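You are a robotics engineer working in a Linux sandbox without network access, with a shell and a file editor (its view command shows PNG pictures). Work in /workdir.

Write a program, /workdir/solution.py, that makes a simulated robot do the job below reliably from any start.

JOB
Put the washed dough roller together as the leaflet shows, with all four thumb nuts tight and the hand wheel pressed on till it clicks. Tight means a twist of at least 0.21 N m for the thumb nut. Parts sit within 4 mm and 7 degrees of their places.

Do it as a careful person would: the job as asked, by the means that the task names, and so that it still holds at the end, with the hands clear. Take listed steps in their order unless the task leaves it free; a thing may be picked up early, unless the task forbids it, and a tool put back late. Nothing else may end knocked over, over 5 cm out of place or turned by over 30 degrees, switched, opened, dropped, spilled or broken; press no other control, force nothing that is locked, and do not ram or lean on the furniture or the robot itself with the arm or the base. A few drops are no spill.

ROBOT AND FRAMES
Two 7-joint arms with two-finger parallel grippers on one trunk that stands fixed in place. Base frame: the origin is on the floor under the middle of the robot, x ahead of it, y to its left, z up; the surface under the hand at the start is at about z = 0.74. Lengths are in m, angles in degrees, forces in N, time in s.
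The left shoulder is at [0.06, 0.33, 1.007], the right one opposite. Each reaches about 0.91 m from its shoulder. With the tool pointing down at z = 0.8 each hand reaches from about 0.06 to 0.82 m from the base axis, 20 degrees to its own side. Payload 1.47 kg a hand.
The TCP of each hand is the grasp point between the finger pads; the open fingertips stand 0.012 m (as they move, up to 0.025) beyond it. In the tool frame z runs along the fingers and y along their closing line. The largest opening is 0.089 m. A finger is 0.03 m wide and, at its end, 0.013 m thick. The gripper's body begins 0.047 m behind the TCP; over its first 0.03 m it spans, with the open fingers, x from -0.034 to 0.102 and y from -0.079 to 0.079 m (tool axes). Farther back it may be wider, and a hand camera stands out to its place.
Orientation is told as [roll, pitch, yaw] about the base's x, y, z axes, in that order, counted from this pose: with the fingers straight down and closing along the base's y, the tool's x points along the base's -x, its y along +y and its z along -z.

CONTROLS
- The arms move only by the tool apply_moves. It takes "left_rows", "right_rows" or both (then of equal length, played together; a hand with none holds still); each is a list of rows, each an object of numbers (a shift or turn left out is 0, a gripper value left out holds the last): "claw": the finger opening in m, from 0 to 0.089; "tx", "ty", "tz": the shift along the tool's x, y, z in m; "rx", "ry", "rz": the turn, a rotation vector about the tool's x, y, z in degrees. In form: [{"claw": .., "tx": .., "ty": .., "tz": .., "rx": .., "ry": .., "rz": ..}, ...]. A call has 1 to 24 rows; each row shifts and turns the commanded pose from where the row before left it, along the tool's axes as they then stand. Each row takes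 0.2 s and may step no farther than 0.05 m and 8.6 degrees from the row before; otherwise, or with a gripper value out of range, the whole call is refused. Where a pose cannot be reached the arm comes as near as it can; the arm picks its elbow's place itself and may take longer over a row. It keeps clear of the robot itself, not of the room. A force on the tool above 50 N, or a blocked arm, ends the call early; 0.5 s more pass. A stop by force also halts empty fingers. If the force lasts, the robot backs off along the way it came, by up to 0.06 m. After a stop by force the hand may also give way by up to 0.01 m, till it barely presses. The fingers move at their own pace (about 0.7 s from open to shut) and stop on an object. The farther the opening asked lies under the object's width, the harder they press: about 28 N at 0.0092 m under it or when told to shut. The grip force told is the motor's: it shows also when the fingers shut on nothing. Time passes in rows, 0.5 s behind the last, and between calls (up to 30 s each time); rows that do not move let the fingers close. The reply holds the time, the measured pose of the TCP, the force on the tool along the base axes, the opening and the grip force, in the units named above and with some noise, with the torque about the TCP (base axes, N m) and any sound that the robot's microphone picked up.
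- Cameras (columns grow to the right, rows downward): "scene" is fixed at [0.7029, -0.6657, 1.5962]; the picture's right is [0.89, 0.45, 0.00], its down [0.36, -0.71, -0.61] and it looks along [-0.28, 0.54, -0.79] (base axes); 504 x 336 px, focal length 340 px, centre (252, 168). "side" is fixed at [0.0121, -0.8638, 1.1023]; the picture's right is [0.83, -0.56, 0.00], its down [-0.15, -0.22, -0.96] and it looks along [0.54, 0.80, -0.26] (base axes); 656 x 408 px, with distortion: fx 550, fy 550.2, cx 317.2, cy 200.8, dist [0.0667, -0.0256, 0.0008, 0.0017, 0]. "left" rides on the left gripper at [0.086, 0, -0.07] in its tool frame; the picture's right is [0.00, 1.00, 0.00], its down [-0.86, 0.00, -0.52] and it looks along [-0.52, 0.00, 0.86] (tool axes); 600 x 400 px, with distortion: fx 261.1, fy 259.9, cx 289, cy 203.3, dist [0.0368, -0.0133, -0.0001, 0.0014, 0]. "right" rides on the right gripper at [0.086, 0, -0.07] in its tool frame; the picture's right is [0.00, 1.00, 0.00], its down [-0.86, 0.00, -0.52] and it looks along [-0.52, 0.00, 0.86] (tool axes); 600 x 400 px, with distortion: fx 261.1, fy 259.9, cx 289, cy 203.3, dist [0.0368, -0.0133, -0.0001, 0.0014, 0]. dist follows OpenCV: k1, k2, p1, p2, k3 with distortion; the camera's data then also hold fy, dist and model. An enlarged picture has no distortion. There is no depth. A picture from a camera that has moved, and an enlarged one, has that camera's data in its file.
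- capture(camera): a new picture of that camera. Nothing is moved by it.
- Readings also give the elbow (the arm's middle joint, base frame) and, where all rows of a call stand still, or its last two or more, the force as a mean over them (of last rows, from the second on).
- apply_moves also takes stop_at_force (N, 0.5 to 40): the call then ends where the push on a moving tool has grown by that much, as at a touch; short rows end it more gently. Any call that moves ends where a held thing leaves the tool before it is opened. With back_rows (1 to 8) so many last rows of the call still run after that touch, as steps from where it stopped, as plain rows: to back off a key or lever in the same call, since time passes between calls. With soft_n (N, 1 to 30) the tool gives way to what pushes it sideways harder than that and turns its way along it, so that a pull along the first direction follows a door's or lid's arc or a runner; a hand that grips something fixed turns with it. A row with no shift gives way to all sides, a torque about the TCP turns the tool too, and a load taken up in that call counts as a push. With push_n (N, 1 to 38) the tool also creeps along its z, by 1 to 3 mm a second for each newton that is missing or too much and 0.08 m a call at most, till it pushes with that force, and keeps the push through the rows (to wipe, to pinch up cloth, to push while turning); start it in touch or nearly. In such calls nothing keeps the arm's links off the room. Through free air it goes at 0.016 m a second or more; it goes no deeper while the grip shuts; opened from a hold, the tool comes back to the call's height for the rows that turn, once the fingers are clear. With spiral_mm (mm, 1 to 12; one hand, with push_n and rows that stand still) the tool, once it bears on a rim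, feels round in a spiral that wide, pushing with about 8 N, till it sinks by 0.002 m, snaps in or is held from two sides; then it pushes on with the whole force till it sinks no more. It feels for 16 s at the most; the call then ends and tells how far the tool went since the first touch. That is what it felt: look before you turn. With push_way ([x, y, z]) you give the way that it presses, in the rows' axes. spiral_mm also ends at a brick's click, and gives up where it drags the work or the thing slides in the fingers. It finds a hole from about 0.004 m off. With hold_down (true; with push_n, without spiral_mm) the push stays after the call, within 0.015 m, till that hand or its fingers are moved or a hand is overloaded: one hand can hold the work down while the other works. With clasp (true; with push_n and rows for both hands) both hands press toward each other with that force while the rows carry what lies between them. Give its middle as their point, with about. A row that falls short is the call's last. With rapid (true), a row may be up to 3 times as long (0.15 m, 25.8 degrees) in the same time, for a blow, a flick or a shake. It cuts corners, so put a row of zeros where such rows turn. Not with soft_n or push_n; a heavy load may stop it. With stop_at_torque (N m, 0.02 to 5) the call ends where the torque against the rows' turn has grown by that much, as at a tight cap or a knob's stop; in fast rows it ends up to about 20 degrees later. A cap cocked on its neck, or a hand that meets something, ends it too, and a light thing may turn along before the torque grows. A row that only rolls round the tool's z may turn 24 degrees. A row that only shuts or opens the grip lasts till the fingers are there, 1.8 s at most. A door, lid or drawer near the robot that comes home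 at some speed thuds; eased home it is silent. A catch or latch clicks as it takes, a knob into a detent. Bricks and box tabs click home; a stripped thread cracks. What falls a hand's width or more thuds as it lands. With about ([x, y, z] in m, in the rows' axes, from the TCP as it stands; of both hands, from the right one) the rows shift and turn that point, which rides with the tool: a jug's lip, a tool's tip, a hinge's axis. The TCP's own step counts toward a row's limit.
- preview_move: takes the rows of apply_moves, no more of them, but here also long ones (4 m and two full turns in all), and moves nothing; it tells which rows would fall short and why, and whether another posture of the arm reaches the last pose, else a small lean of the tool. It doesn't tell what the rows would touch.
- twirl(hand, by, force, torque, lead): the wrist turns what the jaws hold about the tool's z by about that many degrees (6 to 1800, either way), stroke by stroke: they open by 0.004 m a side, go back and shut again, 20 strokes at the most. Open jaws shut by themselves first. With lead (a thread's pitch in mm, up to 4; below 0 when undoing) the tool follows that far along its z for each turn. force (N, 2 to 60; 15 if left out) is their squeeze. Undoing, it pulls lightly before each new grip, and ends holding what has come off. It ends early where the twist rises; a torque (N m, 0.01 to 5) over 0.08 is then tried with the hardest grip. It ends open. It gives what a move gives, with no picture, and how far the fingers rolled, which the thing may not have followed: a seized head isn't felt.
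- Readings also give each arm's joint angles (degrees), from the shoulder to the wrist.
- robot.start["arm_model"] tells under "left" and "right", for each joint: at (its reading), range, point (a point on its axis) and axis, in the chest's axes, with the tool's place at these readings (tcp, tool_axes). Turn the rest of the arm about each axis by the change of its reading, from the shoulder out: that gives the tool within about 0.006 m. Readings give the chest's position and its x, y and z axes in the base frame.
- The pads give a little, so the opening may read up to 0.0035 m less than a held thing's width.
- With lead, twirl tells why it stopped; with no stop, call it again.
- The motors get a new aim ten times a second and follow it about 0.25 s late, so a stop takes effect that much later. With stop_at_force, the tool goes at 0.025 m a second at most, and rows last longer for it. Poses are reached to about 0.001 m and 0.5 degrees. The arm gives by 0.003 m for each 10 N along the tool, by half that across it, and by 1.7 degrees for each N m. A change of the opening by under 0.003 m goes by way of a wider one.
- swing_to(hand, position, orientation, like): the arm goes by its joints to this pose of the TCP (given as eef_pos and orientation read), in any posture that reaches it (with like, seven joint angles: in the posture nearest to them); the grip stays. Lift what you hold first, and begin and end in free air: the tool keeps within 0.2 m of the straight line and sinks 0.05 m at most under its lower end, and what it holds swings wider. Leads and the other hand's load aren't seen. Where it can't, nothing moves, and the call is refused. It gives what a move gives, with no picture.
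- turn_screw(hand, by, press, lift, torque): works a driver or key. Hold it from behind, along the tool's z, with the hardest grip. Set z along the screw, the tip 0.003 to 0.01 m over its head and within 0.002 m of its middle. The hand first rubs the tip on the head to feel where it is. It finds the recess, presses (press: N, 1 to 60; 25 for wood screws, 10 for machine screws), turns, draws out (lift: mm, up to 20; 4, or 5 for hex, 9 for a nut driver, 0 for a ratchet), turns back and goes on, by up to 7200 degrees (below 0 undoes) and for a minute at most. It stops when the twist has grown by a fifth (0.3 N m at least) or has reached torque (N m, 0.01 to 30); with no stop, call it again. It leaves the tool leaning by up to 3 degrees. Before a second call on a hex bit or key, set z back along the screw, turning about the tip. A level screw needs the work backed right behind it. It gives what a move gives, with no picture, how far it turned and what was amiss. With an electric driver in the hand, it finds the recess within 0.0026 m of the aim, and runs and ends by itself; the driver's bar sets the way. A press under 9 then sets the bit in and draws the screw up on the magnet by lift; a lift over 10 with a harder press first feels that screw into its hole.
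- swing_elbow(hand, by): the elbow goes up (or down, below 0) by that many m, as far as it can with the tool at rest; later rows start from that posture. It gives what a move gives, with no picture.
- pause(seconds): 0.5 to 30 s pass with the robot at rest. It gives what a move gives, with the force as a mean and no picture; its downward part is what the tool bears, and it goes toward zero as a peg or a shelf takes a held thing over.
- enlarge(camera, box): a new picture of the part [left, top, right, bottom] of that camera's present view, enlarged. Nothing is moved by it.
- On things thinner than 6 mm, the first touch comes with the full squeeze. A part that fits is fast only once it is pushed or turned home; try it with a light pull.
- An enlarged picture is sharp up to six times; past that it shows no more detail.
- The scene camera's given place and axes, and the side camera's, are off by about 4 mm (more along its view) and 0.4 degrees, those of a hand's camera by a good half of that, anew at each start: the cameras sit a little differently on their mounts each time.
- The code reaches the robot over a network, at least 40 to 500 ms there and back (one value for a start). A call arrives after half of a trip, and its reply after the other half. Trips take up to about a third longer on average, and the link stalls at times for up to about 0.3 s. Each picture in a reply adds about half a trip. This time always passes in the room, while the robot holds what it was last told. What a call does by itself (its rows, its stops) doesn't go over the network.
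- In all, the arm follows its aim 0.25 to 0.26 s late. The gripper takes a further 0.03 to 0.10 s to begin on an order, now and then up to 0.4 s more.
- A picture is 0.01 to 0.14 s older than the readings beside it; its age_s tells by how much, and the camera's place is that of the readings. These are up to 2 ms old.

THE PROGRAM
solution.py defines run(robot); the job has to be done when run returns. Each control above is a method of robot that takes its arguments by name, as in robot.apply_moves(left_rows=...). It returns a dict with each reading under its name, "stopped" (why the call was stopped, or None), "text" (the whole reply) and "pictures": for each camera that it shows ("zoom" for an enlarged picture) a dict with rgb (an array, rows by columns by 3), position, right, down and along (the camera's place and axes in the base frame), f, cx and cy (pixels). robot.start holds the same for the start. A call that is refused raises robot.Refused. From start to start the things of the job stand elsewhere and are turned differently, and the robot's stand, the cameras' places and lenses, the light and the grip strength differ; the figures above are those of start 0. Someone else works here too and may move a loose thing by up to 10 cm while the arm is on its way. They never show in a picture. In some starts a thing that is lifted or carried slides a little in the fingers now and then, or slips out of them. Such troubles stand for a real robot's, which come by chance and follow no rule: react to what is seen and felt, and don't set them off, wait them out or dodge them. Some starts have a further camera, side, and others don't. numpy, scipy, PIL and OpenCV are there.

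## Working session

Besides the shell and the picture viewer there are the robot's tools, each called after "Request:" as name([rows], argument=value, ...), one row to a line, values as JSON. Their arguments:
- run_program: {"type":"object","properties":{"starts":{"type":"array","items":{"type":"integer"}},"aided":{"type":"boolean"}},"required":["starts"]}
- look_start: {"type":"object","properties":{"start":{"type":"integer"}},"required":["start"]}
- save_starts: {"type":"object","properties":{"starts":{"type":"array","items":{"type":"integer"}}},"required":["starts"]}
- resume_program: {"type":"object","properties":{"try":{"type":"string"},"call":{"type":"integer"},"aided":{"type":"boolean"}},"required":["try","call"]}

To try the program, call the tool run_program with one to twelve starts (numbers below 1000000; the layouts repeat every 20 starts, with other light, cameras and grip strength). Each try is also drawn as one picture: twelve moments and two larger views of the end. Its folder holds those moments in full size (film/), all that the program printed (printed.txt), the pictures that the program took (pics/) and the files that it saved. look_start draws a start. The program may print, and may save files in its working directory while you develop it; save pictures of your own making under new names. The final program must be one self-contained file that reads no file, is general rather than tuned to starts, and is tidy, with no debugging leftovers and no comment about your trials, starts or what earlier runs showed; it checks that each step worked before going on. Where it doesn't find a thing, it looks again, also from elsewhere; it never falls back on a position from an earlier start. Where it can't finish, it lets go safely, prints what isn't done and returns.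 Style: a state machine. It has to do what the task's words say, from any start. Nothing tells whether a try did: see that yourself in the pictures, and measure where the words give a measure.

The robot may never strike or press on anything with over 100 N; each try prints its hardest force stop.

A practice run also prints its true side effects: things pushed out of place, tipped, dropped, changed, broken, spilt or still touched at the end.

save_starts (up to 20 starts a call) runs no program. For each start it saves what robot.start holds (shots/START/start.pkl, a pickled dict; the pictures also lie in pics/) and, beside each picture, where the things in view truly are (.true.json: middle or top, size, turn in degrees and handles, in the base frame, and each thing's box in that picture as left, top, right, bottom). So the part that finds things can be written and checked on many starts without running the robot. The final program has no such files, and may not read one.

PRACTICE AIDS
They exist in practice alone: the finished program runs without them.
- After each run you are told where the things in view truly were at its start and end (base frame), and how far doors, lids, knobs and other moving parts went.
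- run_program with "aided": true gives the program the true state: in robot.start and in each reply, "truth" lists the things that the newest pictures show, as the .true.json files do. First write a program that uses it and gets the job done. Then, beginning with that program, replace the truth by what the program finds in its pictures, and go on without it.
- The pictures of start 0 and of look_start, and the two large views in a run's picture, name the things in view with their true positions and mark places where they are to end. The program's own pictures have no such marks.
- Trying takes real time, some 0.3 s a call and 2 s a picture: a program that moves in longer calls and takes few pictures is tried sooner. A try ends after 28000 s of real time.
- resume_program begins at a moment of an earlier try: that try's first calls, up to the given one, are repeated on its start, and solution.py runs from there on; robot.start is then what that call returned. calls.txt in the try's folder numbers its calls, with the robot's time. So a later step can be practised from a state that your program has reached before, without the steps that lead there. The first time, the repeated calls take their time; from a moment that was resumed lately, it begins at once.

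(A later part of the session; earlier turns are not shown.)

View /workdir/dev/v.png

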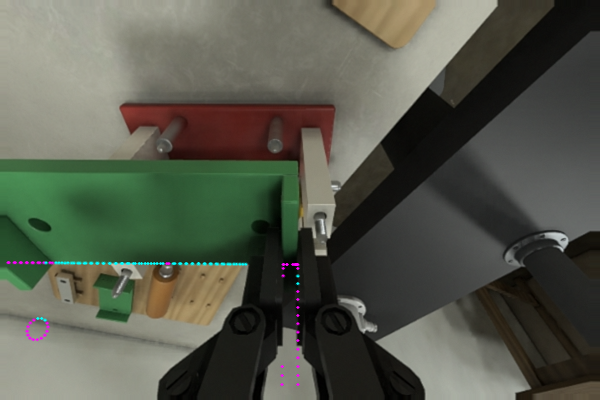

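```bash
cd /workdir && cat src/00_head.py src/10_shapes.py src/11_parts.py
```

```text
"""Assembles the dough roller with two arms, guided by the hand cameras and by touch."""
import collections
import contextlib
import enum
import functools
import itertools
from dataclasses import dataclass

import cv2
import numpy as np
from scipy import ndimage
from scipy.spatial import ConvexHull
from scipy.spatial.transform import Rotation

X, Y, Z = np.eye(3)
SIGNS = (-1, 1)


# ------------------------------------------------------------------ poses (4 x 4 matrices)

def pose(place=(0, 0, 0), axes=None):
    result = np.eye(4)
    result[:3, 3] = place
    if axes is not None:
        result[:3, :3] = axes
    return result


def shift(x=0.0, y=0.0, z=0.0):
    return pose((x, y, z))


def rotation(vector):
    return cv2.Rodrigues(np.asarray(vector, float))[0]


def turn(axis, degrees):
    return pose(axes=rotation(axis * np.radians(degrees)))


def rotation_vector(axes):
    return Rotation.from_matrix(axes).as_rotvec()


def inverse(at):
    return pose(-at[:3, :3].T @ at[:3, 3], at[:3, :3].T)


def carry(at, points):
    return np.asarray(points) @ at[:3, :3].T + at[:3, 3]


def moved(at, by):
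    return pose(by) @ at


def nudge(at, twist):
    """The pose shifted by twist[:3] and turned about its own origin by twist[3:], in base axes."""
    return pose(at[:3, 3] + twist[:3], rotation(twist[3:]) @ at[:3, :3])


def twist_between(start, end):
    return np.r_[end[:3, 3] - start[:3, 3], rotation_vector(end[:3, :3] @ start[:3, :3].T)]


def apart(first, second):
    """Distance in m and angle in degrees between two poses."""
    twist = twist_between(first, second)
    return np.linalg.norm(twist[:3]), np.degrees(np.linalg.norm(twist[3:]))


def heading(at):
    return np.degrees(np.arctan2(at[1, 0], at[0, 0]))


def unit(vector):
    return vector / np.maximum(np.linalg.norm(vector, axis=-1, keepdims=True), 1e-12)


def turns(axis, step):
    return [turn(axis, degrees) for degrees in range(0, 360, step)]


def products(first, second):
    return [one @ other for one in first for other in second]


def wrapped(degrees):
    return (degrees + 180) % 360 - 180


POINTING_DOWN = turn(Y, 180)


def tool_pose(place, orientation):
    axes = Rotation.from_euler("xyz", orientation, degrees=True).as_matrix()
    return pose(place, axes) @ POINTING_DOWN


def orientation_of(tool):
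    return Rotation.from_matrix((tool @ POINTING_DOWN)[:3, :3]).as_euler("xyz", degrees=True).tolist()


def upright_tool(place, yaw, lean=(0, 0, 0)):
    return pose(place, rotation(lean)) @ turn(Z, yaw) @ POINTING_DOWN


def lean_and_yaw(tool):
    """Splits a tool's orientation into a lean from the vertical (a rotation vector) and a yaw in degrees."""
    axis = np.array([tool[1, 2], -tool[0, 2], 0.0])
    lean = unit(axis) * np.arctan2(np.linalg.norm(axis), -tool[2, 2])
    return lean, heading(rotation(-lean) @ -tool[:3, :3])


# ------------------------------------------------------------------ shapes

HOLE, RED, GREEN, YELLOW, BLUE, ORANGE, WOOD, PLAIN, BLACK = range(9)


class Solid:
    """A convex body: its corners, its planes (n . p + d <= 0 inside) and its edges."""

    def __init__(self, corners, colour=PLAIN):
        corners = np.array(corners, float)
        hull = ConvexHull(corners)
        self.colour = colour
        self.corners = corners[hull.vertices]
        _, first, face = np.unique(np.round(hull.equations, 5) + 0.0, axis=0,
                                   return_index=True, return_inverse=True)
        self.planes = hull.equations[first]
        self.edges = []
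        for i, neighbours in enumerate(hull.neighbors):
            for k, j in enumerate(neighbours):
                if i < j and face[i] != face[j]:
                    start, end = corners[np.delete(hull.simplices[i], k)]
                    self.edges.append((start, end, self.planes[face[i], :3], self.planes[face[j], :3]))
        self.middle, self.half = (corners.min(0) + corners.max(0)) / 2, np.ptp(corners, axis=0) / 2
        self.radius = np.linalg.norm(corners - self.middle, axis=1).max()

    def gap(self, points):
        """A lower bound on each point's distance from the body; below zero inside it."""
        return (points @ self.planes[:, :3].T + self.planes[:, 3]).max(-1)

    def skin(self, spacing):
        """Points spread over the surface."""
        axes = [middle + np.linspace(-half, half, 2 + int(2 * half / spacing))
                for middle, half in zip(self.middle, self.half)]
        grid = np.stack(np.meshgrid(*axes), -1).reshape(-1, 3)
        grid = grid[np.abs(self.gap(grid)) < spacing / 2]
        for _ in range(2):
            gaps = grid @ self.planes[:, :3].T + self.planes[:, 3]
            grid = grid - gaps.max(1)[:, None] * self.planes[gaps.argmax(1), :3]
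        return np.vstack([grid, self.corners])

    def entry(self, eye, targets):
        """How far along each line from the eye to its target the body begins (inf if it is missed)."""
        ways, to_middle = targets - eye, self.middle - eye
        result = np.full(len(ways), np.inf)
        near = (ways @ to_middle) ** 2 > (to_middle @ to_middle - self.radius ** 2) * (ways * ways).sum(1)
        if near.any():
            rate = ways[near] @ self.planes[:, :3].T
            rate[np.abs(rate) < 1e-12] = 1e-12
            crossing = -(self.planes[:, :3] @ eye + self.planes[:, 3]) / rate
            enter = np.where(rate < 0, crossing, -np.inf).max(1)
            leave = np.where(rate > 0, crossing, np.inf).min(1)
            result[near] = np.where((enter < leave) & (enter > 0), enter, np.inf)
        return result


def span(half):
    return -half, half


def box(xs, ys, zs, colour=PLAIN):
    return Solid(list(itertools.product(xs, ys, zs)), colour)


def prism(outline, top, margin=0.0):
    return Solid(np.vstack([circle(Z, (x, y, z), margin, 8) for x, y in outline for z in (TABLE, top)]))


def circle(axis, middle, radius, sides):
    angles = (np.arange(sides) + 0.5) * 2 * np.pi / sides
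    first, second = np.roll(axis, 1), np.roll(axis, 2)
    return middle + radius * (np.outer(np.cos(angles), first) + np.outer(np.sin(angles), second))


def lathed(axis, profile, colour=PLAIN, through=(0, 0, 0)):
    """A convex body of revolution; the profile lists (place along the axis, radius)."""
    sides = 40 if max(radius for _, radius in profile) > 0.012 else 20
    return Solid(np.vstack([circle(axis, through + axis * along, radius, sides)
                            for along, radius in profile]), colour)


class Shape:
    """A thing made of solids, with points along its edges and round the mouths of its holes."""

    def __init__(self, solids, holes=(), spacing=0.002):
        self.solids = solids
        self.corners = np.vstack([solid.corners for solid in solids])
        self.middle, self.half = (self.corners.min(0) + self.corners.max(0)) / 2, np.ptp(self.corners, axis=0) / 2
        self.holes, self.spacing = holes, spacing

    def edges(self):
        """For each point on an edge: its place, the edge's direction, the two faces' normals, and its colour."""
        rows, colours = [], []
        for solid in self.solids:
            own = []
            for start, end, first, second in solid.edges:
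                count = max(1, round(np.linalg.norm(end - start) / self.spacing))
                for share in (np.arange(count) + 0.5) / count:
                    own.append((start + share * (end - start), unit(end - start), first, second))
            own = np.array(own)
            free = np.ones(len(own), bool)
            for other, (out, back) in itertools.product(self.solids, ((2, 3), (3, 2))):
                if other is not solid:
                    free &= other.gap(own[:, 0] + 2e-4 * own[:, out] - 1e-4 * own[:, back]) > 0
            rows.extend(own[free])
            colours += [solid.colour] * free.sum()
        for axis, middle, radius in self.holes:
            for point in circle(np.abs(axis), np.array(middle), radius, 16):
                inward = unit(middle - point)
                rows.append((point, np.cross(axis, inward), axis, inward))
                colours.append(HOLE)
        return (*np.array(rows).transpose(1, 0, 2), np.array(colours))

    @property
    def points(self):
        return self.edges[0]

    def outline(self, eye):
        """The points, directions and colours of the contours and of the sharp edges that face the eye."""
        points, tangents, first, second, colours = self.edges
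        toward, sharp = unit(eye - points), (first * second).sum(1) < 0.6
        first, second = (toward * first).sum(1), (toward * second).sum(1)
        shown = (first * second < 0) | (sharp & (first > 0) & (second > 0))
        shown &= (colours != HOLE) | (first > 0.2)
        return points[shown], tangents[shown], colours[shown]

    def entry(self, eye, targets):
        return np.min([solid.entry(eye, targets) for solid in self.solids], 0)


# ------------------------------------------------------------------ the hand

CAMERA_MOUNT = shift(0.0858, 0, -0.07) @ turn(Y, -31.1) @ turn(Z, 90)
WIDEST = 0.089


def fingertip(opening):
    """How far the fingertips stand beyond the TCP: they swing on an arc."""
    return np.sqrt(0.055 ** 2 - (opening / 2 - 0.009) ** 2) - 0.030


@functools.lru_cache(maxsize=None)
def hand_shape(opening_mm):
    """The hand in the tool frame: two fingers, their two links, the housing, then the rest up to the wrist."""
    pad, tip = opening_mm / 2000, fingertip(opening_mm / 1000)
    solids = [box(span(0.015), (j * pad, j * (pad + 0.013)), (tip - 0.042, tip)) for j in SIGNS]
    link = [(pad, tip - 0.042), (pad + 0.016, tip - 0.042), (pad + 0.032, tip - 0.060),
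            (pad + 0.026, tip - 0.070), (0.3 * pad + 0.012, -0.050)]
    solids += [Solid([(x, j * y, z) for x in span(0.014) for y, z in link]) for j in SIGNS]
    housing = [(i * x, j * 0.052, z) for i in SIGNS for j in SIGNS for x, z in ((0.026, -0.047), (0.039, -0.155))]
    camera = carry(CAMERA_MOUNT, list(itertools.product(span(0.014), span(0.014), (-0.026, 0.002))))
    strut = [(x, y, z + dz) for x, z in ((0.035, -0.125), (0.085, -0.092)) for y in span(0.006) for dz in span(0.006)]
    solids += [Solid(housing), box(span(0.008), span(0.087), (-0.095, -0.045)),
               box((-0.058, -0.030), span(0.018), (-0.123, -0.083)), Solid(camera), Solid(strut),
               lathed(Z, [(-0.155, 0.048), (-0.19, 0.048), (-0.21, 0.075), (-0.31, 0.075)])]
    return Shape(solids)


def hand_at(opening):
    return hand_shape(round(1000 * opening))


@functools.lru_cache(maxsize=64)
def hand_skin(*hands):
    """Points on the fingers, and points on the rest, of a hand that goes through these openings."""
    fingers = [solid.skin(0.004) for hand in hands for solid in hand.solids[:2]]
    rest = [solid.skin(0.007) for hand in hands for solid in hand.solids[2:4]]
    rest += [solid.skin(0.007) for solid in hands[0].solids[4:-1]] + [hands[0].solids[-1].skin(0.016)]
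    return np.vstack(fingers), np.vstack(rest)


# ------------------------------------------------------------------ the parts
# When a part is fitted, its x runs along the rollers, toward the hand wheel, and its z is up.

TABLE, BOARD_TOP = 0.740, 0.749
PLATE_TOP = 0.012
FRAME_X, ROD_Y, ROD_TOP = 0.085, 0.036, 0.162
PEG_X, PEG_Y, PEG_SHOULDER, PEG_TOP = 0.050, 0.054, 0.064, 0.074
FRAME_HEIGHT, SLOT_FLOOR, SLOT_HALF = 0.1226, 0.032, 0.009


def base_shape():
    solids = [box(span(0.110), span(0.070), (0, PLATE_TOP), RED)]
    for i, j in itertools.product(SIGNS, SIGNS):
        rod, peg = (i * FRAME_X, j * ROD_Y, 0), (i * PEG_X, j * PEG_Y, 0)
        solids += [lathed(Z, [(PLATE_TOP, 0.004), (ROD_TOP - 0.005, 0.004), (ROD_TOP, 0.002)], through=rod),
                   lathed(Z, [(PLATE_TOP, 0.007), (PEG_SHOULDER, 0.007)], through=peg),
                   lathed(Z, [(PEG_SHOULDER, 0.0035), (PEG_TOP - 0.003, 0.0035), (PEG_TOP, 0.002)], through=peg)]
    return Shape(solids, spacing=0.004)


def frame_shape():
    cheek = [(SLOT_HALF, SLOT_FLOOR), (0.048, SLOT_FLOOR), (0.048, FRAME_HEIGHT),
             (SLOT_HALF + 0.004, FRAME_HEIGHT), (SLOT_HALF, FRAME_HEIGHT - 0.004)]
    solids = [box(span(0.010), span(0.048), (0, SLOT_FLOOR))]
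    solids += [Solid([(x, j * y, z) for x in span(0.010) for y, z in cheek]) for j in SIGNS]
    return Shape(solids, [(Z, (0, j * ROD_Y, FRAME_HEIGHT), 0.005) for j in SIGNS], spacing=0.003)


# On the board, a frame stands over two pegs.
FRAME_PEGS = Shape([lathed(Z, [(0, 0.0045), (0.013, 0.0045)], through=(0, j * ROD_Y, 0)) for j in SIGNS])


def roller_shape(colour, with_stub):
    solids = [lathed(X, [(-0.068, 0.020), (0.068, 0.020)], colour)]
    solids += [lathed(X, [(i * 0.068, 0.008), (i * 0.097, 0.008)]) for i in SIGNS]
    if with_stub:
        solids.append(lathed(X, [(0.097, 0.006), (0.114, 0.006), (0.1175, 0.0035)]))
    return Shape(solids, spacing=0.003)


def block_shape(height, colour):
    half = height / 2
    core = [(x, j * y, k * z) for x in span(0.011) for j in SIGNS for k in SIGNS
            for y, z in ((0.008, half - 0.0035), (0.0055, half))]
    flange = [(0.0136, half - 0.0033), (0.0128, half - 0.0033), (0.011, half - 0.0063)]
    flanges = [[(i * x, y, k * z) for x, z in flange for y in span(0.014) for k in SIGNS] for i in SIGNS]
    return Shape([Solid(corners, colour) for corners in (core, *flanges)], spacing=0.0015)


def feed_table_shape():
    solids = [box(span(0.066), span(0.029), (0, 0.009), GREEN)]
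    solids += [box((i * 0.060, i * 0.066), span(0.029), (0.009, 0.0255), GREEN) for i in SIGNS]
    return Shape(solids, [(Z, (i * PEG_X, 0, 0.009), 0.0045) for i in SIGNS], spacing=0.003)


def bar_shape():
    return Shape([box(span(0.010), span(0.048), span(0.005))],
                 [(k * Z, (0, j * ROD_Y, k * 0.005), 0.005) for j in SIGNS for k in SIGNS])


def nut_shape():
    return Shape([lathed(Z, [(0.005, 0.0147), (0.015, 0.0147)], BLACK), lathed(Z, [(0, 0.009), (0.005, 0.009)], BLACK)],
                 [(Z, (0, 0, 0.015), 0.0045), (-Z, (0, 0, 0), 0.0045)])


def wheel_shape():
    return Shape([lathed(X, [(-0.0062, 0.026), (0.007, 0.026)], BLACK),
                  lathed(X, [(-0.0183, 0.011), (-0.0062, 0.011)], BLACK),
                  lathed(X, [(0.007, 0.0055), (0.031, 0.0055), (0.033, 0.004)], RED, through=(0, 0, 0.017))])


@dataclass(eq=False)
class Grip:
    """The tool's pose on a part, the width between the pads, and how little this grip is liked."""
    at: np.ndarray
    width: float
    cost: float = 0.0

    @functools.lru_cache(maxsize=4096)
    def fouls(self, shape, opening):
        """Whether the hand, opened that far, would be in the way of the part itself."""
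        points = carry(inverse(self.at), shape.points)
        return any(solid.gap(points).min() < 0.001 for solid in hand_at(opening).solids[:6])


def pinch(middle, across, width, depths, tilts, cost=0.0, down=-Z):
    """Grips that close along `across`, tilted from `down`, with the fingertips some depth past `middle`."""
    grips = []
    for (rank, depth), tilt, side in itertools.product(enumerate(depths), tilts, SIGNS):
        along = rotation(across * np.radians(tilt)) @ down
        axes = np.array([np.cross(side * across, along), side * across, along]).T
        at = pose(np.array(middle) + (depth - fingertip(width)) * along, axes)
        grips.append(Grip(at, width, cost + 0.6 * rank + min(abs(tilt), 60) / 40))
    return grips


@dataclass(eq=False)
class Kind:
    """A kind of part: the turns that leave it the same, the ways it can lie (the usual one first), its grips.

    Small parts are found as a patch of their colour, of radius `patch`; the others by their outline.
    """
    name: str
    shape: Shape
    symmetries: list
    rests: list
    grips: list
    patch: float = 0.0

    def core(self):
        """The middle of what has the part's main colour."""
        solids = self.shape.solids
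        return Shape([solid for solid in solids if solid.colour == solids[0].colour]).middle

    def bulk(self):
        """The room that the part may take up while it is not known which way it faces."""
        middle, half = self.core, self.shape.half
        radius = np.linalg.norm((self.shape.corners - middle)[:, :2], axis=1).max() + 0.002
        return Shape([lathed(Z, [(-half[2], radius), (half[2] + 0.003, radius)], through=middle)])

    def orientations(self):
        """Two batches of orientations, unlike in looks, to start a fit from: those of rest, then all others."""
        alike = [UPRIGHT] if self is WHEEL else self.symmetries
        anyhow = [pose(axes=axes) for axes in Rotation.random(2500, random_state=0).as_matrix()]
        batches, taken = [], np.zeros((1, 16))
        for batch in (products(turns(Z, 30), self.rests), anyhow):
            batches.append([])
            for turned in batch:
                if (taken @ turned.ravel()).max() < 2 + 2 * np.cos(np.radians(26)):
                    batches[-1].append(turned)
                    taken = np.vstack([taken, *((turned @ same).ravel() for same in alike)])
        return batches


SLIGHT, STEEP = (0, -10, 10, -20, 20), (0, -10, 10, -20, 20, -30, 30, -45, 45, -60, 60)
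ASLANT = (-30, 30, -45, 45, -60, 60)
UPRIGHT, ON_SIDE, ON_END, OVERTURNED = np.eye(4), turn(X, 90), turn(Y, -90), turn(X, 180)
HALF_TURNS = turns(Z, 180)
FLIPS = products(HALF_TURNS, turns(X, 180))
ROLLER_GRIPS = [grip for x in (0, -0.012, 0.012, -0.024, 0.024)
                for grip in pinch((x, 0, 0), Y, 0.040, (0.014, 0.009), SLIGHT, cost=abs(x) * 50)]


def block_kind(name, height, colour):
    """A bearing block; the costlier grips serve to take it up where it lies on its side or end."""
    grips = pinch(0 * Z, X, 0.028, (0.004, 0.001, -0.002), STEEP) + pinch(0 * Z, Y, 0.028, (0.003, 0.0), STEEP, 1.0)
    for across, width, down in ((X, 0.028, Y), (Y, 0.028, X), (Z, height, X), (Z, height, Y)):
        grips += pinch(0 * Z, across, width, (0.003,), (0, 15), 1.5, down)
    return Kind(name, block_shape(height, colour), FLIPS, [UPRIGHT, ON_SIDE, ON_END], grips, 0.014)


BASE = Kind("base", base_shape(), HALF_TURNS, [UPRIGHT], [])
FRAME = Kind("side frame", frame_shape(), HALF_TURNS, [UPRIGHT, ON_END, ON_SIDE],
             pinch((0, 0.025, 0.095), X, 0.020, (0.010, 0.002), STEEP)
             + pinch((0, 0.0285, 0.085), Y, 0.039, (0.001, -0.003), ASLANT, cost=2.0))
STEEL_ROLLER = Kind("steel roller", roller_shape(PLAIN, True), turns(X, 15), [UPRIGHT], ROLLER_GRIPS)
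WOODEN_ROLLER = Kind("wooden roller", roller_shape(ORANGE, False), products(HALF_TURNS, turns(X, 15)), [UPRIGHT],
                     ROLLER_GRIPS)
GAP_BLOCK = block_kind("gap block", 0.032, YELLOW)
TOP_BLOCK = block_kind("top block", 0.026, BLUE)
FEED_TABLE = Kind("feed table", feed_table_shape(), HALF_TURNS, [UPRIGHT, ON_SIDE, OVERTURNED],
                  [grip for y in (-0.014, 0.014, -0.019, 0.019)
                   for grip in pinch((0.063, y, 0.018), X, 0.006, (0.005, 0.002), STEEP, cost=abs(y) * 50)]
                  + pinch((0, 0, 0.0045), Y, 0.058, (0.002,), SLIGHT, cost=1.5))
BAR = Kind("top bar", bar_shape(), FLIPS, [UPRIGHT, ON_END], pinch((0, 0, 0), X, 0.020, (0.003, 0.001), STEEP))
NUT = Kind("thumb nut", nut_shape(), turns(Z, 15), [UPRIGHT, OVERTURNED, ON_SIDE],
           pinch((0, 0, 0.010), Y, 0.030, (0.0065, 0.0045), (0,))
           + pinch((0, 0, 0.010), Y, 0.030, (0.0035, 0.0005), (10, 20, 30, 45), cost=1.0), 0.015)
WHEEL = Kind("hand wheel", wheel_shape(), turns(X, 15), [UPRIGHT, ON_END],
             pinch((0.009, 0, 0), Y, 0.052, (0.011, 0.008), STEEP) + pinch((0.003, 0, 0), Y, 0.052, (0.007,), STEEP), 0.022)


@dataclass(eq=False)
class Step:
    """A part's seat on the base, and the way out of it.

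    Coming in along that way, the part first meets something at `entry` and slides on easily up to `short`.
    """
    kind: Kind
    seat: np.ndarray
    entry: float
    short: float = 0.0
    out: tuple = (0, 0, 1)


THREAD_LENGTH, THREAD_PITCH = 0.0075, 0.00125
LEAFLET = [
    *(Step(FRAME, shift(i * FRAME_X, 0, 0.014), 0.148) for i in SIGNS),
    Step(STEEL_ROLLER, shift(0, 0, 0.054), 0.091),
    *(Step(GAP_BLOCK, shift(i * FRAME_X, 0, 0.078), 0.075) for i in SIGNS),
    *(Step(FEED_TABLE, shift(0, j * PEG_Y, PEG_SHOULDER + 0.0005), 0.0095) for j in SIGNS),
    Step(WOODEN_ROLLER, shift(0, 0, 0.1015), 0.043),
    *(Step(TOP_BLOCK, shift(i * FRAME_X, 0, 0.1226), 0.0275) for i in SIGNS),
    *(Step(BAR, shift(i * FRAME_X, 0, 0.142), 0.025) for i in SIGNS),
    *(Step(NUT, shift(i * FRAME_X, j * ROD_Y, 0.147), 0.015, THREAD_LENGTH) for i in SIGNS for j in SIGNS),
    Step(WHEEL, shift(0.118, 0, 0.054), 0.0185, 0.005, (1, 0, 0)),
]
```

```bash
cd /workdir && cat src/20_arm.py src/30_camera.py src/32_fit.py
```

```text
# ------------------------------------------------------------------ arms

class Trouble(Exception):
    """A step did not work out; the state machine decides what follows."""


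class Dropped(Trouble):
    """The held part has left the fingers."""


class Arm:
    """One arm: where it is, where it can go, and the calls that move it."""

    def __init__(self, robot, side):
        self.robot, self.side = robot, side
        self.sign = 1 if side == "left" else -1
        model = robot.start["arm_model"][side]
        chest, along = np.array(robot.start["chest position"]), np.array(model["tool_axes"][2])
        points, tcp = chest + model["point"], chest + model["tcp"]
        self.joints = list(zip(points, unit(np.array(model["axis"])), model["at"]))
        self.limits, self.first_tool = np.transpose(model["range"]), pose(tcp, np.transpose(model["tool_axes"]))
        self.shoulder = points[1]
        self.length = np.linalg.norm(points[3] - points[1]) + np.linalg.norm(points[4] - points[3])
        self.wrist_behind = (tcp - points[5]) @ along
        self.wrist_aside = np.linalg.norm(tcp - points[5] - self.wrist_behind * along)
        self.shunned, self.heard = [], ""
        self.read(robot.start)
        self.camera = Camera(self)

    def read(self, reply):
        self.reply = reply
        self.heard += reply.get("heard") or ""
        self.now = tool_pose(reply[self.side + "_eef_pos"], reply[self.side + "_orientation"])
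        self.width = reply[self.side + "_width"]
        self.force = np.array(reply.get(self.side + "_mean force", reply[self.side + "_wrist_force"]))
        self.angles = np.array(reply[self.side + "_joint angles"], float)
        self.roll = self.sign * self.angles[6]

    def tool_at(self, angles):
        """The tool's pose at these joint angles, and the twist that each joint gives it there."""
        at, hinges = np.eye(4), []
        for (point, axis, first), angle in zip(self.joints, angles):
            hinges.append((carry(at, point), at[:3, :3] @ axis))
            at = at @ pose(point) @ turn(axis, angle - first) @ pose(-point)
        at, (points, axes) = at @ self.first_tool, np.swapaxes(hinges, 0, 1)
        return at, np.c_[np.cross(axes, at[:3, 3] - points), axes].T

    def posture(self, tool, like=None):
        """Joint angles for the pose, with the elbow at its highest or as in `like`; None if there are none."""
        angles = (-self.sign * self.bearing(tool), 0, 0, 100, 0, 80, self.sign * self.roll_for(tool)) if like is None else like
        for _ in range(25):
            at, rates = self.tool_at(angles)
            error, rates[:, 2] = twist_between(at, tool), 0
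            if np.abs(error).max() < 0.001:
                return angles if (self.limits[0] < angles).all() and (angles < self.limits[1]).all() else None
            angles = angles + np.clip(np.degrees(np.linalg.lstsq(rates, error, rcond=1e-3)[0]), -20, 20)
        return None

    def bearing(self, tool):
        return np.degrees(np.arctan2(tool[1, 3] - self.shoulder[1], tool[0, 3] - self.shoulder[0]))

    def roll_for(self, tool):
        """About where the last joint stands at this pose, in degrees from its middle, counted like a yaw."""
        return wrapped(lean_and_yaw(tool)[1] - self.bearing(tool) - 180)

    def slack(self, tool):
        """How far this pose is from where the arm would be fully stretched or fully folded."""
        to_hand = tool[:3, 3] - self.wrist_behind * tool[:3, 2] - self.shoulder
        along = to_hand @ tool[:3, 2]
        stretch = np.hypot(np.linalg.norm(to_hand - along * tool[:3, 2]) - self.wrist_aside, along)
        return min(self.length - stretch, stretch - 0.12, np.hypot(*to_hand[:2]) - 0.14)

    def strain(self, tool):
        """How little the arm likes this pose; infinite if it is out of reach or has failed before."""
        slack = self.slack(tool)
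        roll = abs(self.roll_for(tool)) if slack > 0.012 else np.inf
        if roll > 145 or any((np.array(apart(tool, other)) < (0.012, 12)).all() for other in self.shunned):
            return np.inf
        return (roll / 145) ** 4 + max(0.0, 0.05 - slack) * 30

    def pulled_in(self, tool):
        """The pose, drawn level toward the shoulder as far as it takes to reach it."""
        way = (self.shoulder - tool[:3, 3]) * (1, 1, 0)
        for _ in range(60):
            if self.slack(tool) > 0.01 or way @ way < 0.1:
                break
            tool = moved(tool, 0.005 * unit(way))
        return tool

    def between(self, start, goal, step, degrees=8.0):
        """Poses from start to goal, turning the way round that the last joint allows."""
        (lean, yaw), (goal_lean, goal_yaw) = lean_and_yaw(start), lean_and_yaw(goal)
        roll = self.roll_for(start)
        if apart(start, self.now)[1] < 5:
            roll = self.roll + wrapped(roll - self.roll)
        spin = wrapped(goal_yaw - yaw)
        if abs(spin) > 10:
            spin = self.roll_for(goal) - roll + self.bearing(goal) - self.bearing(start)
        way = goal[:3, 3] - start[:3, 3]
        angle = np.hypot(spin, np.degrees(np.linalg.norm(goal_lean - lean)))
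        count = max(1, int(np.ceil(max(np.linalg.norm(way) / step, angle / degrees) - 1e-6)))
        return [upright_tool(start[:3, 3] + share * way, yaw + share * spin, lean + share * (goal_lean - lean))
                for share in np.arange(1, count + 1) / count]

    def line(self, start, goal):
        """Poses on the straightest way from start to goal that stays in reach."""
        return [self.pulled_in(at) for at in self.between(start, goal, 0.03)[:-1]] + [goal]

    def sweep(self, start, goal):
        """Poses on the way by the joints from start to goal; none if there is no such way close to the line."""
        first, last = self.posture(start, self.angles), self.posture(goal)
        if first is None or last is None:
            return []
        poses = [self.tool_at(angles)[0] for angles in np.linspace(first, last, 3 + int(np.abs(last - first).max() / 4))]
        places = np.array(poses)[:, :3, 3]
        stray = np.linalg.norm(places - np.linspace(places[0], places[-1], len(places)), axis=1).max()
        return poses if stray < 0.17 and places[:, 2].min() > min(start[2, 3], goal[2, 3]) - 0.04 else []

    def rows_through(self, goals, step, degrees=8.0):
        poses = [self.now]
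        for goal in goals:
            poses += self.between(poses[-1], goal, step, degrees)
        changes = [inverse(first) @ second for first, second in zip(poses, poses[1:])]
        return [dict(zip(("tx", "ty", "tz", "rx", "ry", "rz"),
                         np.r_[change[:3, 3], np.degrees(rotation_vector(change[:3, :3]))].tolist()))
                for change in changes]

    def can_reach(self, *goals):
        """Asks the robot whether the hand can come down to each of the goals in turn."""
        poses = []
        for goal in goals:
            over = self.pulled_in(moved(goal, (TABLE + 0.24 - goal[2, 3]) * Z))
            poses += [over, goal, over]
        rows = self.rows_through(poses[:-1], 0.4, 90)
        return "fall short" not in self.robot.preview_move(**{self.side + "_rows": rows})["text"]

    def play(self, rows, **options):
        """Sends rows; returns why they were stopped, or None."""
        for first in range(0, len(rows), 24):
            self.read(self.robot.apply_moves(**{self.side + "_rows": rows[first:first + 24]}, **options))
            if self.reply["stopped"]:
                break
        return self.reply["stopped"]

    def move(self, *goals, step=0.04, claw=None, **options):
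        """Goes through the goals in straight lines and comes to rest; returns why it was stopped, or None."""
        rows = self.rows_through(goals, step)
        if claw is not None:
            rows[0]["claw"] = float(claw)
        return self.play(rows + [{"tx": 0.0}] * 2, **options)

    def swing(self, goal):
        """Crosses free air by the joints, which leaves the elbow high and off the walls; else in a line."""
        if self.sweep(self.now, goal):
            with contextlib.suppress(self.robot.Refused):
                self.read(self.robot.swing_to(hand=self.side, position=goal[:3, 3].tolist(),
                                              orientation=orientation_of(goal), like=np.array(self.posture(goal)).tolist()))
                return self.reply["stopped"]
        return self.move(*self.line(self.now, goal))

    def settle(self, goal, within=0.0007, along=Z):
        """Corrects the aim until the measured pose is the goal; along one way it need not be as exact."""
        for _ in range(4):
            error = self.now[:3, 3] - goal[:3, 3]
            distance = np.linalg.norm(error - 0.5 * (error @ along) * along)
            if distance < within and apart(self.now, goal)[1] < 0.6:
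                break
            gain = 1.0 if distance > 0.0015 else 0.7
            if self.move(nudge(self.now, gain * twist_between(self.now, goal))):
                break

    def fingers(self, opening):
        self.play([{"claw": float(opening)}])


# ------------------------------------------------------------------ cameras

# For each colour: the angle of (log red / green, log blue / green), its tolerance,
# and the strengths at which the colour sets in and is full.
HUES = {RED: (1, 20, 0.16, 0.32), GREEN: (-147, 22, 0.2, 0.36), YELLOW: (-80, 11, 0.34, 0.50),
        BLUE: (126, 18, 0.2, 0.34), ORANGE: (-53, 12, 0.28, 0.40), WOOD: (-58, 18, 0.11, 0.19)}
SLOPE_UNIT = 1 / 8192


def ramp(values, low, high):
    return np.clip((values - low) / (high - low), 0, 1)


def chroma_of(shade):
    return shade[..., [0, 2]] - shade[..., 1:2]


class Camera:
    """A hand camera, with its colour cast and the mount that calibration finds for it."""

    def __init__(self, arm):
        self.arm, self.mount, self.offsets = arm, CAMERA_MOUNT, []
        picture = arm.robot.start["pictures"][arm.side]
        shade = cv2.blur(np.log(picture["rgb"].astype(np.float32) + 10), (5, 5))[::4, ::4]
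        chromas = chroma_of(shade[shade.min(2) > np.log(70)])
        self.cast = np.zeros(2, np.float32)
        for radius in (0.3, 0.25, 0.2, 0.15, 0.12, 0.1):
            near = np.linalg.norm(chromas - self.cast, axis=1) < radius
            self.cast = np.median(chromas[near], axis=0) if near.any() else self.cast
        self.first = View(self, picture)

    def take(self, around=None):
        """A new view; enlarged if there are points (base frame) that it should be filled with."""
        robot, side = self.arm.robot, self.arm.side
        if around is not None:
            pixels = self.first.pixels(carry(inverse(self.arm.now @ self.mount), around))
            limit = self.first.size
            half = np.clip(np.ptp(pixels, axis=0) / limit, 0.25, 1).max() * limit / 2
            middle = np.clip((pixels.min(0) + pixels.max(0)) / 2, half, limit - half)
            if half[0] < 0.4 * limit[0]:
                frame = [int(value) for value in np.r_[middle - half, middle + half]]
                return View(self, robot.enlarge(camera=side, box=frame)["pictures"]["zoom"])
        return View(self, robot.capture(camera=side)["pictures"][side])


class View:
    """One picture without distortion, and where it was taken from."""

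    def __init__(self, camera, picture):
        self.camera = camera
        self.focal = np.array([picture["f"], picture.get("fy") or picture["f"]])
        self.centre = np.array([picture["cx"], picture["cy"]]) + (-0.25, -0.5)
        self.rgb = picture["rgb"]
        self.size = np.array(self.rgb.shape[1::-1])
        self.matrix = np.vstack([np.c_[np.diag(self.focal), self.centre], Z])
        if picture.get("dist") is not None:
            sources, _ = cv2.initUndistortRectifyMap(self.matrix, np.array(picture["dist"], float), None, self.matrix,
                                                     self.size.tolist(), cv2.CV_32FC2)
            self.rgb = cv2.remap(self.rgb, sources, None, cv2.INTER_CUBIC, borderMode=cv2.BORDER_REPLICATE)
        left, _, right = np.linalg.svd(np.array([picture["right"], picture["down"], picture["along"]]).T)
        given = pose(picture["position"], left @ right) @ inverse(CAMERA_MOUNT)
        camera.offsets.append(twist_between(given, camera.arm.now))
        self.tool = nudge(given, np.median(camera.offsets, axis=0))
        self.hand = hand_at(camera.arm.width), self.tool
        self.likenesses = {}

    @property
    def eye(self):
        return self.tool @ self.camera.mount

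    def pixels(self, seen):
        return seen[..., :2] / np.maximum(seen[..., 2:], 0.005) * self.focal + self.centre

    def project(self, points):
        return self.pixels(carry(inverse(self.eye), points))

    def rays(self, pixels):
        ahead = (np.reshape(pixels, (-1, 2)) - self.centre) / self.focal
        return unit(np.c_[ahead, np.ones(len(ahead))] @ self.eye[:3, :3].T)

    def inside(self, pixels, border=0):
        return ((pixels >= border) & (pixels <= self.size - 1 - border)).all(-1)

    def covered(self, solids, at, margin):
        """The pixels that the posed solids take up."""
        mask, into = np.zeros(self.size[::-1], np.uint8), inverse(self.eye) @ at
        for solid in solids:
            seen = carry(into, solid.corners)
            if seen[:, 2].max() > 0.02:
                cv2.fillConvexPoly(mask, cv2.convexHull(self.pixels(seen).astype(np.int32)), 1)
        return cv2.dilate(mask, np.ones((2 * margin + 1,) * 2, np.uint8)) > 0

    def free(self):
        """Where the picture is not taken up by the hand."""
        return ~self.covered(self.hand[0].solids[:5], self.tool, 3)

    def shade(self):
        return cv2.GaussianBlur(np.log(self.rgb.astype(np.float32) + 20), (0, 0), 0.6)

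    def slopes(self):
        shade = self.shade()
        return [cv2.Scharr(shade, -1, dx, 1 - dx, scale=1 / 32 / SLOPE_UNIT).astype(np.int16) for dx in (1, 0)]

    def likeness(self, colour):
        """How much each pixel looks like the colour, from 0 to 255."""
        if colour not in self.likenesses:
            smooth = cv2.GaussianBlur(self.rgb.astype(np.float32), (0, 0), 0.7)
            red, green, blue = cv2.split(np.log(smooth + 10))
            strength, angle = cv2.cartToPolar(red - green - self.camera.cast[0], blue - green - self.camera.cast[1],
                                              angleInDegrees=True)
            light = functools.reduce(np.maximum, cv2.split(smooth))
            light /= np.percentile(light[::4, ::4][self.free[::4, ::4]], 75)
            if colour in HUES:
                hue, tolerance, faint, full = HUES[colour]
                result = ramp(np.abs(wrapped(angle - hue)), 1.5 * tolerance, 0.7 * tolerance) * ramp(strength, faint, full)
                result *= ramp(light, 0.4, 0.6) if colour == WOOD else 1
            elif colour == BLACK:
                result = ramp(light, 0.85, 0.40) * ramp(strength, 0.36, 0.22)
            else:
                result = ramp(light, 0.25, 0.45) * ramp(strength, 0.20, 0.11)
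            self.likenesses[colour] = (255 * result).astype(np.uint8)
        return self.likenesses[colour]


def looking_at(point, yaw, distance, tilt=0.0, ahead=15.0, aside=0.0):
    """The tool pose whose camera has the point so many degrees ahead of and aside from its axis.

    At tilt 0 the tool is upright; a positive tilt makes the camera look more level.
    """
    eye = upright_tool(0 * Z, yaw) @ turn(Y, -tilt) @ CAMERA_MOUNT
    way = (eye @ turn(X, ahead) @ turn(Y, aside))[:3, 2]
    return pose(point - distance * way, eye[:3, :3]) @ inverse(CAMERA_MOUNT)


# ------------------------------------------------------------------ fitting shapes to the edges in pictures

def sample(image, pixels):
    return cv2.remap(image, pixels, None, cv2.INTER_LINEAR, borderMode=cv2.BORDER_REPLICATE).astype(np.float32)


def in_sight(eye, points, blockers):
    """Which of the points no blocker, a (shape, pose), hides from the eye."""
    result = np.ones(len(points), bool)
    lengths = np.linalg.norm(points - eye, axis=1)
    ways = (points - eye) / lengths[:, None]
    for shape, at in blockers:
        middle = carry(at, shape.middle) - eye
        along = np.clip(ways @ middle, 0, lengths)
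        near = result & (middle @ middle - 2 * along * (ways @ middle) + along ** 2 < shape.half @ shape.half)
        if near.any():
            into = inverse(at)
            result[near] = shape.entry(carry(into, eye), carry(into, points[near])) > 1 - 0.0012 / lengths[near]
    return result


class Marks:
    """Points on the edges of a posed shape that a view shows, and the picture's edges found across each."""

    def __init__(self, view, shape, at, blockers, reach, most):
        eye = view.eye
        points, tangents, colours = shape.outline(carry(inverse(at), eye[:3, 3]))
        points, tangents = carry(at, points), tangents @ at[:3, :3].T
        seen = carry(inverse(eye), points)
        chosen = np.flatnonzero((seen[:, 2] > 0.02) & view.inside(view.pixels(seen), 6))
        chosen = chosen[::1 + len(chosen) // most]
        chosen = chosen[in_sight(eye[:3, 3], points[chosen], [view.hand, (shape, at), *blockers])]
        self.view, self.count = view, len(chosen)
        if self.count < 8:
            return
        points, seen = points[chosen], seen[chosen]
        self.pixels = view.pixels(seen)
        step = view.project(points + 1e-4 * tangents[chosen]) - self.pixels
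        self.scale = view.focal[0] / np.median(seen[:, 2])
        self.weights = np.minimum(np.linalg.norm(step, axis=1) * 1.5e4 / self.scale, 1)
        self.normals = unit(step) @ [[0, 1], [-1, 0]]
        pull = np.c_[self.normals, -(self.normals * seen[:, :2]).sum(1) / seen[:, 2]] * view.focal[0] / seen[:, 2:]
        self.mount_rates = -np.c_[pull, np.cross(seen, pull)]
        pull = pull @ eye[:3, :3].T
        self.rates = np.c_[pull, np.cross(points - at[:3, 3], pull)]
        self.noise = np.hypot(0.35, 0.00025 * self.scale)
        self.half = int(np.clip(reach * self.scale, 3, 90)) + 2
        self.read_across(colours[chosen])

    def read_across(self, colours):
        view, steps = self.view, np.arange(-self.half, self.half + 1)
        places = (self.pixels[:, None] + steps[:, None] * self.normals[:, None]).astype(np.float32)
        by_x, by_y = (sample(slope, places) for slope in view.slopes)
        x, y = self.normals.T[:, :, None, None].astype(np.float32) * SLOPE_UNIT
        across, along = (np.sqrt(np.einsum("ijk,ijk->ij", slope, slope))
                         for slope in (by_x * x + by_y * y, by_y * x - by_x * y))
        strength = np.maximum(across - 0.8 * along - 0.008, 0)
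        evidence = strength / (strength + 0.035)
        for colour in set(colours) - {HOLE, PLAIN}:
            rows = colours == colour
            tinted = ndimage.maximum_filter1d(sample(view.likeness(colour), places[rows]), 5) / 255
            evidence[rows] *= 0.3 + 0.7 * tinted
        before, here, after = across[:, :-2], across[:, 1:-1], across[:, 2:]
        self.peaks = evidence[:, 1:-1] * ((here >= before) & (here > after))
        bend = np.minimum(before - 2 * here + after, -1e-6)
        self.places = steps[1:-1] + np.clip(0.5 * (before - after) / bend, -1, 1)

    def match(self, expected, blur):
        """For each mark, the likeliest edge near where it is expected: its place, and how much it counts."""
        width = np.hypot(self.noise * 1.6, blur * self.scale)
        likely = self.peaks * np.exp(-0.5 * ((self.places - expected[:, None]) / width) ** 2)
        best = np.arange(self.count), likely.argmax(1)
        return self.places[best], likely[best] * self.weights

    def scores(self, twists, blur):
        """How well the edges would be met after each of the twists."""
        width = np.hypot(0.8, blur * self.scale)
        offsets = np.arange(-int(2.5 * width), int(2.5 * width) + 1)
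        rows = slice(None, None, 1 + self.count // 90)
        table = np.exp(ndimage.grey_dilation(np.log(self.peaks[rows] + 1e-4), structure=-0.5 * (offsets[None] / width) ** 2))
        table = (table - 0.7 * table.mean(1, keepdims=True)) * self.weights[rows, None]
        columns = (twists @ self.rates[rows].T + self.half - 0.5).astype(int).clip(0, table.shape[1] - 1)
        return table.take(columns + table.shape[1] * np.arange(len(table))).mean(1) * self.count


def marks_in(views, shape, at, blockers, reach, most=260):
    found = [Marks(view, shape, at, blockers, reach, most) for view in views]
    return [marks for marks in found if marks.count >= 8]


def freedom(shifts, degrees, axes=np.eye(3), lever=(0, 0, 0)):
    """How far a pose may be off along and about each of the axes, as a map from unit noise to twists.

    The lever leads from the point that it turns about to its origin.
    """
    result = np.kron(np.eye(2), axes) * np.r_[np.ones(3) * shifts, np.radians(np.ones(3) * degrees)]
    result[:3] += np.cross(result[3:].T, lever).T
    return result


@dataclass
class Fit:
    """A pose, the share of the shape's edges that the pictures show there, and how many were looked for."""
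    at: np.ndarray
    support: float = 0.0
    count: int = 0


def search(shape, start, views, blockers, loose, most=260, draws=1200):
    """A rough fit: the pose, within the freedom, that meets the most edges."""
    at_middle = loose[:3] + np.cross(loose[3:].T, start[:3, :3] @ shape.middle).T
    reach = np.linalg.norm(at_middle, 2) + np.linalg.norm(loose[3:], 2) * np.linalg.norm(shape.half) * 0.6
    marks = marks_in(views, shape, start, blockers, 1.6 * reach, most)
    if not marks:
        return Fit(start)
    chance, best = np.random.default_rng(0), np.zeros((1, 6))
    for share, count in ((1.0, draws), (0.35, draws // 20), (0.15, draws // 20)):
        twists = np.repeat(best, count, axis=0)
        twists = np.vstack([best, twists + share * chance.uniform(-1.3, 1.3, twists.shape) @ loose.T])
        scores = sum(each.scores(twists, 0.17 * reach * share ** 0.5) for each in marks)
        best = twists[np.argsort(-scores)[:8]]
    count = sum(each.count for each in marks)
    return Fit(nudge(start, best[0]), scores.max() / count, count)


def fit(shape, start, views, blockers, loose, wide=True):
    """Fits a shape to the views, from a start that is off by about the freedom `loose` at most."""
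    at = search(shape, start, views, blockers, loose).at if wide else start
    for blurs in ((0.0012, 0.001, 0.0008, 0.0006), (0.0005, 0.0003, 0.0)):
        marks = marks_in(views, shape, at, blockers, 0.003)
        if not marks:
            return Fit(start)
        gone, change = np.linalg.pinv(loose) @ twist_between(start, at), np.zeros(6)
        for blur in blurs:
            normal, pulls = np.eye(6), -gone
            for each in marks:
                rates = each.rates @ loose
                places, weights = each.match(rates @ change, blur)
                weighted = rates.T * weights / (2 * each.noise ** 2)
                normal, pulls = normal + weighted @ rates, pulls + weighted @ places
            change = np.linalg.solve(normal, pulls)
        at = nudge(at, loose @ change)
    met = sum(each.match(each.rates @ loose @ change, 0)[1].sum() for each in marks)
    return Fit(at, met / sum(each.weights.sum() for each in marks), sum(each.count for each in marks))


def best_of(fits):
    return max(fits, key=lambda found: found.support)


def steady_or_shifted(shape, start, views, blockers, narrow, wide):
    """The fit within the narrow freedom, unless the views clearly show the shape elsewhere within the wide one."""
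    steady, shifted = fit(shape, start, views, blockers, narrow, wide=False), fit(shape, start, views, blockers, wide)
    return shifted if shifted.support > 1.2 * steady.support + 0.03 else steady


def calibrate(things, freedoms, views, rounds):
    """Adjusts the camera mounts together with the poses of the things.

    Each round has a reach, within which every view first finds the things by itself, and a blur for their edges.
    """
    cameras = list(dict.fromkeys(view.camera for view in views))
    mount_loose = freedom(0.003, 0.3)
    size = 6 * (len(cameras) + len(things))
    for reach, blur in rounds:
        normal, pulls = np.eye(size), np.zeros(size)
        for k, camera in enumerate(cameras):
            gone = twist_between(np.eye(4), inverse(CAMERA_MOUNT) @ camera.mount)
            pulls[6 * k:6 * k + 6] = -np.linalg.solve(mount_loose, gone)
        for (k, thing), view in itertools.product(enumerate(things), views):
            shape, blockers = thing.kind.shape, [other.body for other in things if other is not thing]
            index = np.add.outer([6 * cameras.index(view.camera), 6 * (len(cameras) + k)], range(6)).ravel()
            seen = fit(shape, thing.at, [view], blockers, freedom(reach, 1)) if reach else Fit(thing.at, 1)
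            for marks in marks_in([view], shape, seen.at, blockers, 0.001 + 2.5 * blur):
                rates = np.c_[marks.mount_rates @ mount_loose, marks.rates @ freedoms[k]]
                places, weights = marks.match(np.zeros(marks.count), blur)
                weighted = rates.T * weights * min(seen.support / 0.55, 1) ** 8 / (2 * marks.noise ** 2)
                normal[np.ix_(index, index)] += weighted @ rates
                pulls[index] += weighted @ (places + marks.rates @ twist_between(thing.at, seen.at))
        changes = np.linalg.solve(normal, pulls).reshape(-1, 6)
        for camera, change in zip(cameras, changes):
            camera.mount = camera.mount @ nudge(np.eye(4), mount_loose @ change)
        for thing, loose, change in zip(things, freedoms, changes[len(cameras):]):
            thing.at = nudge(thing.at, loose @ change)
```

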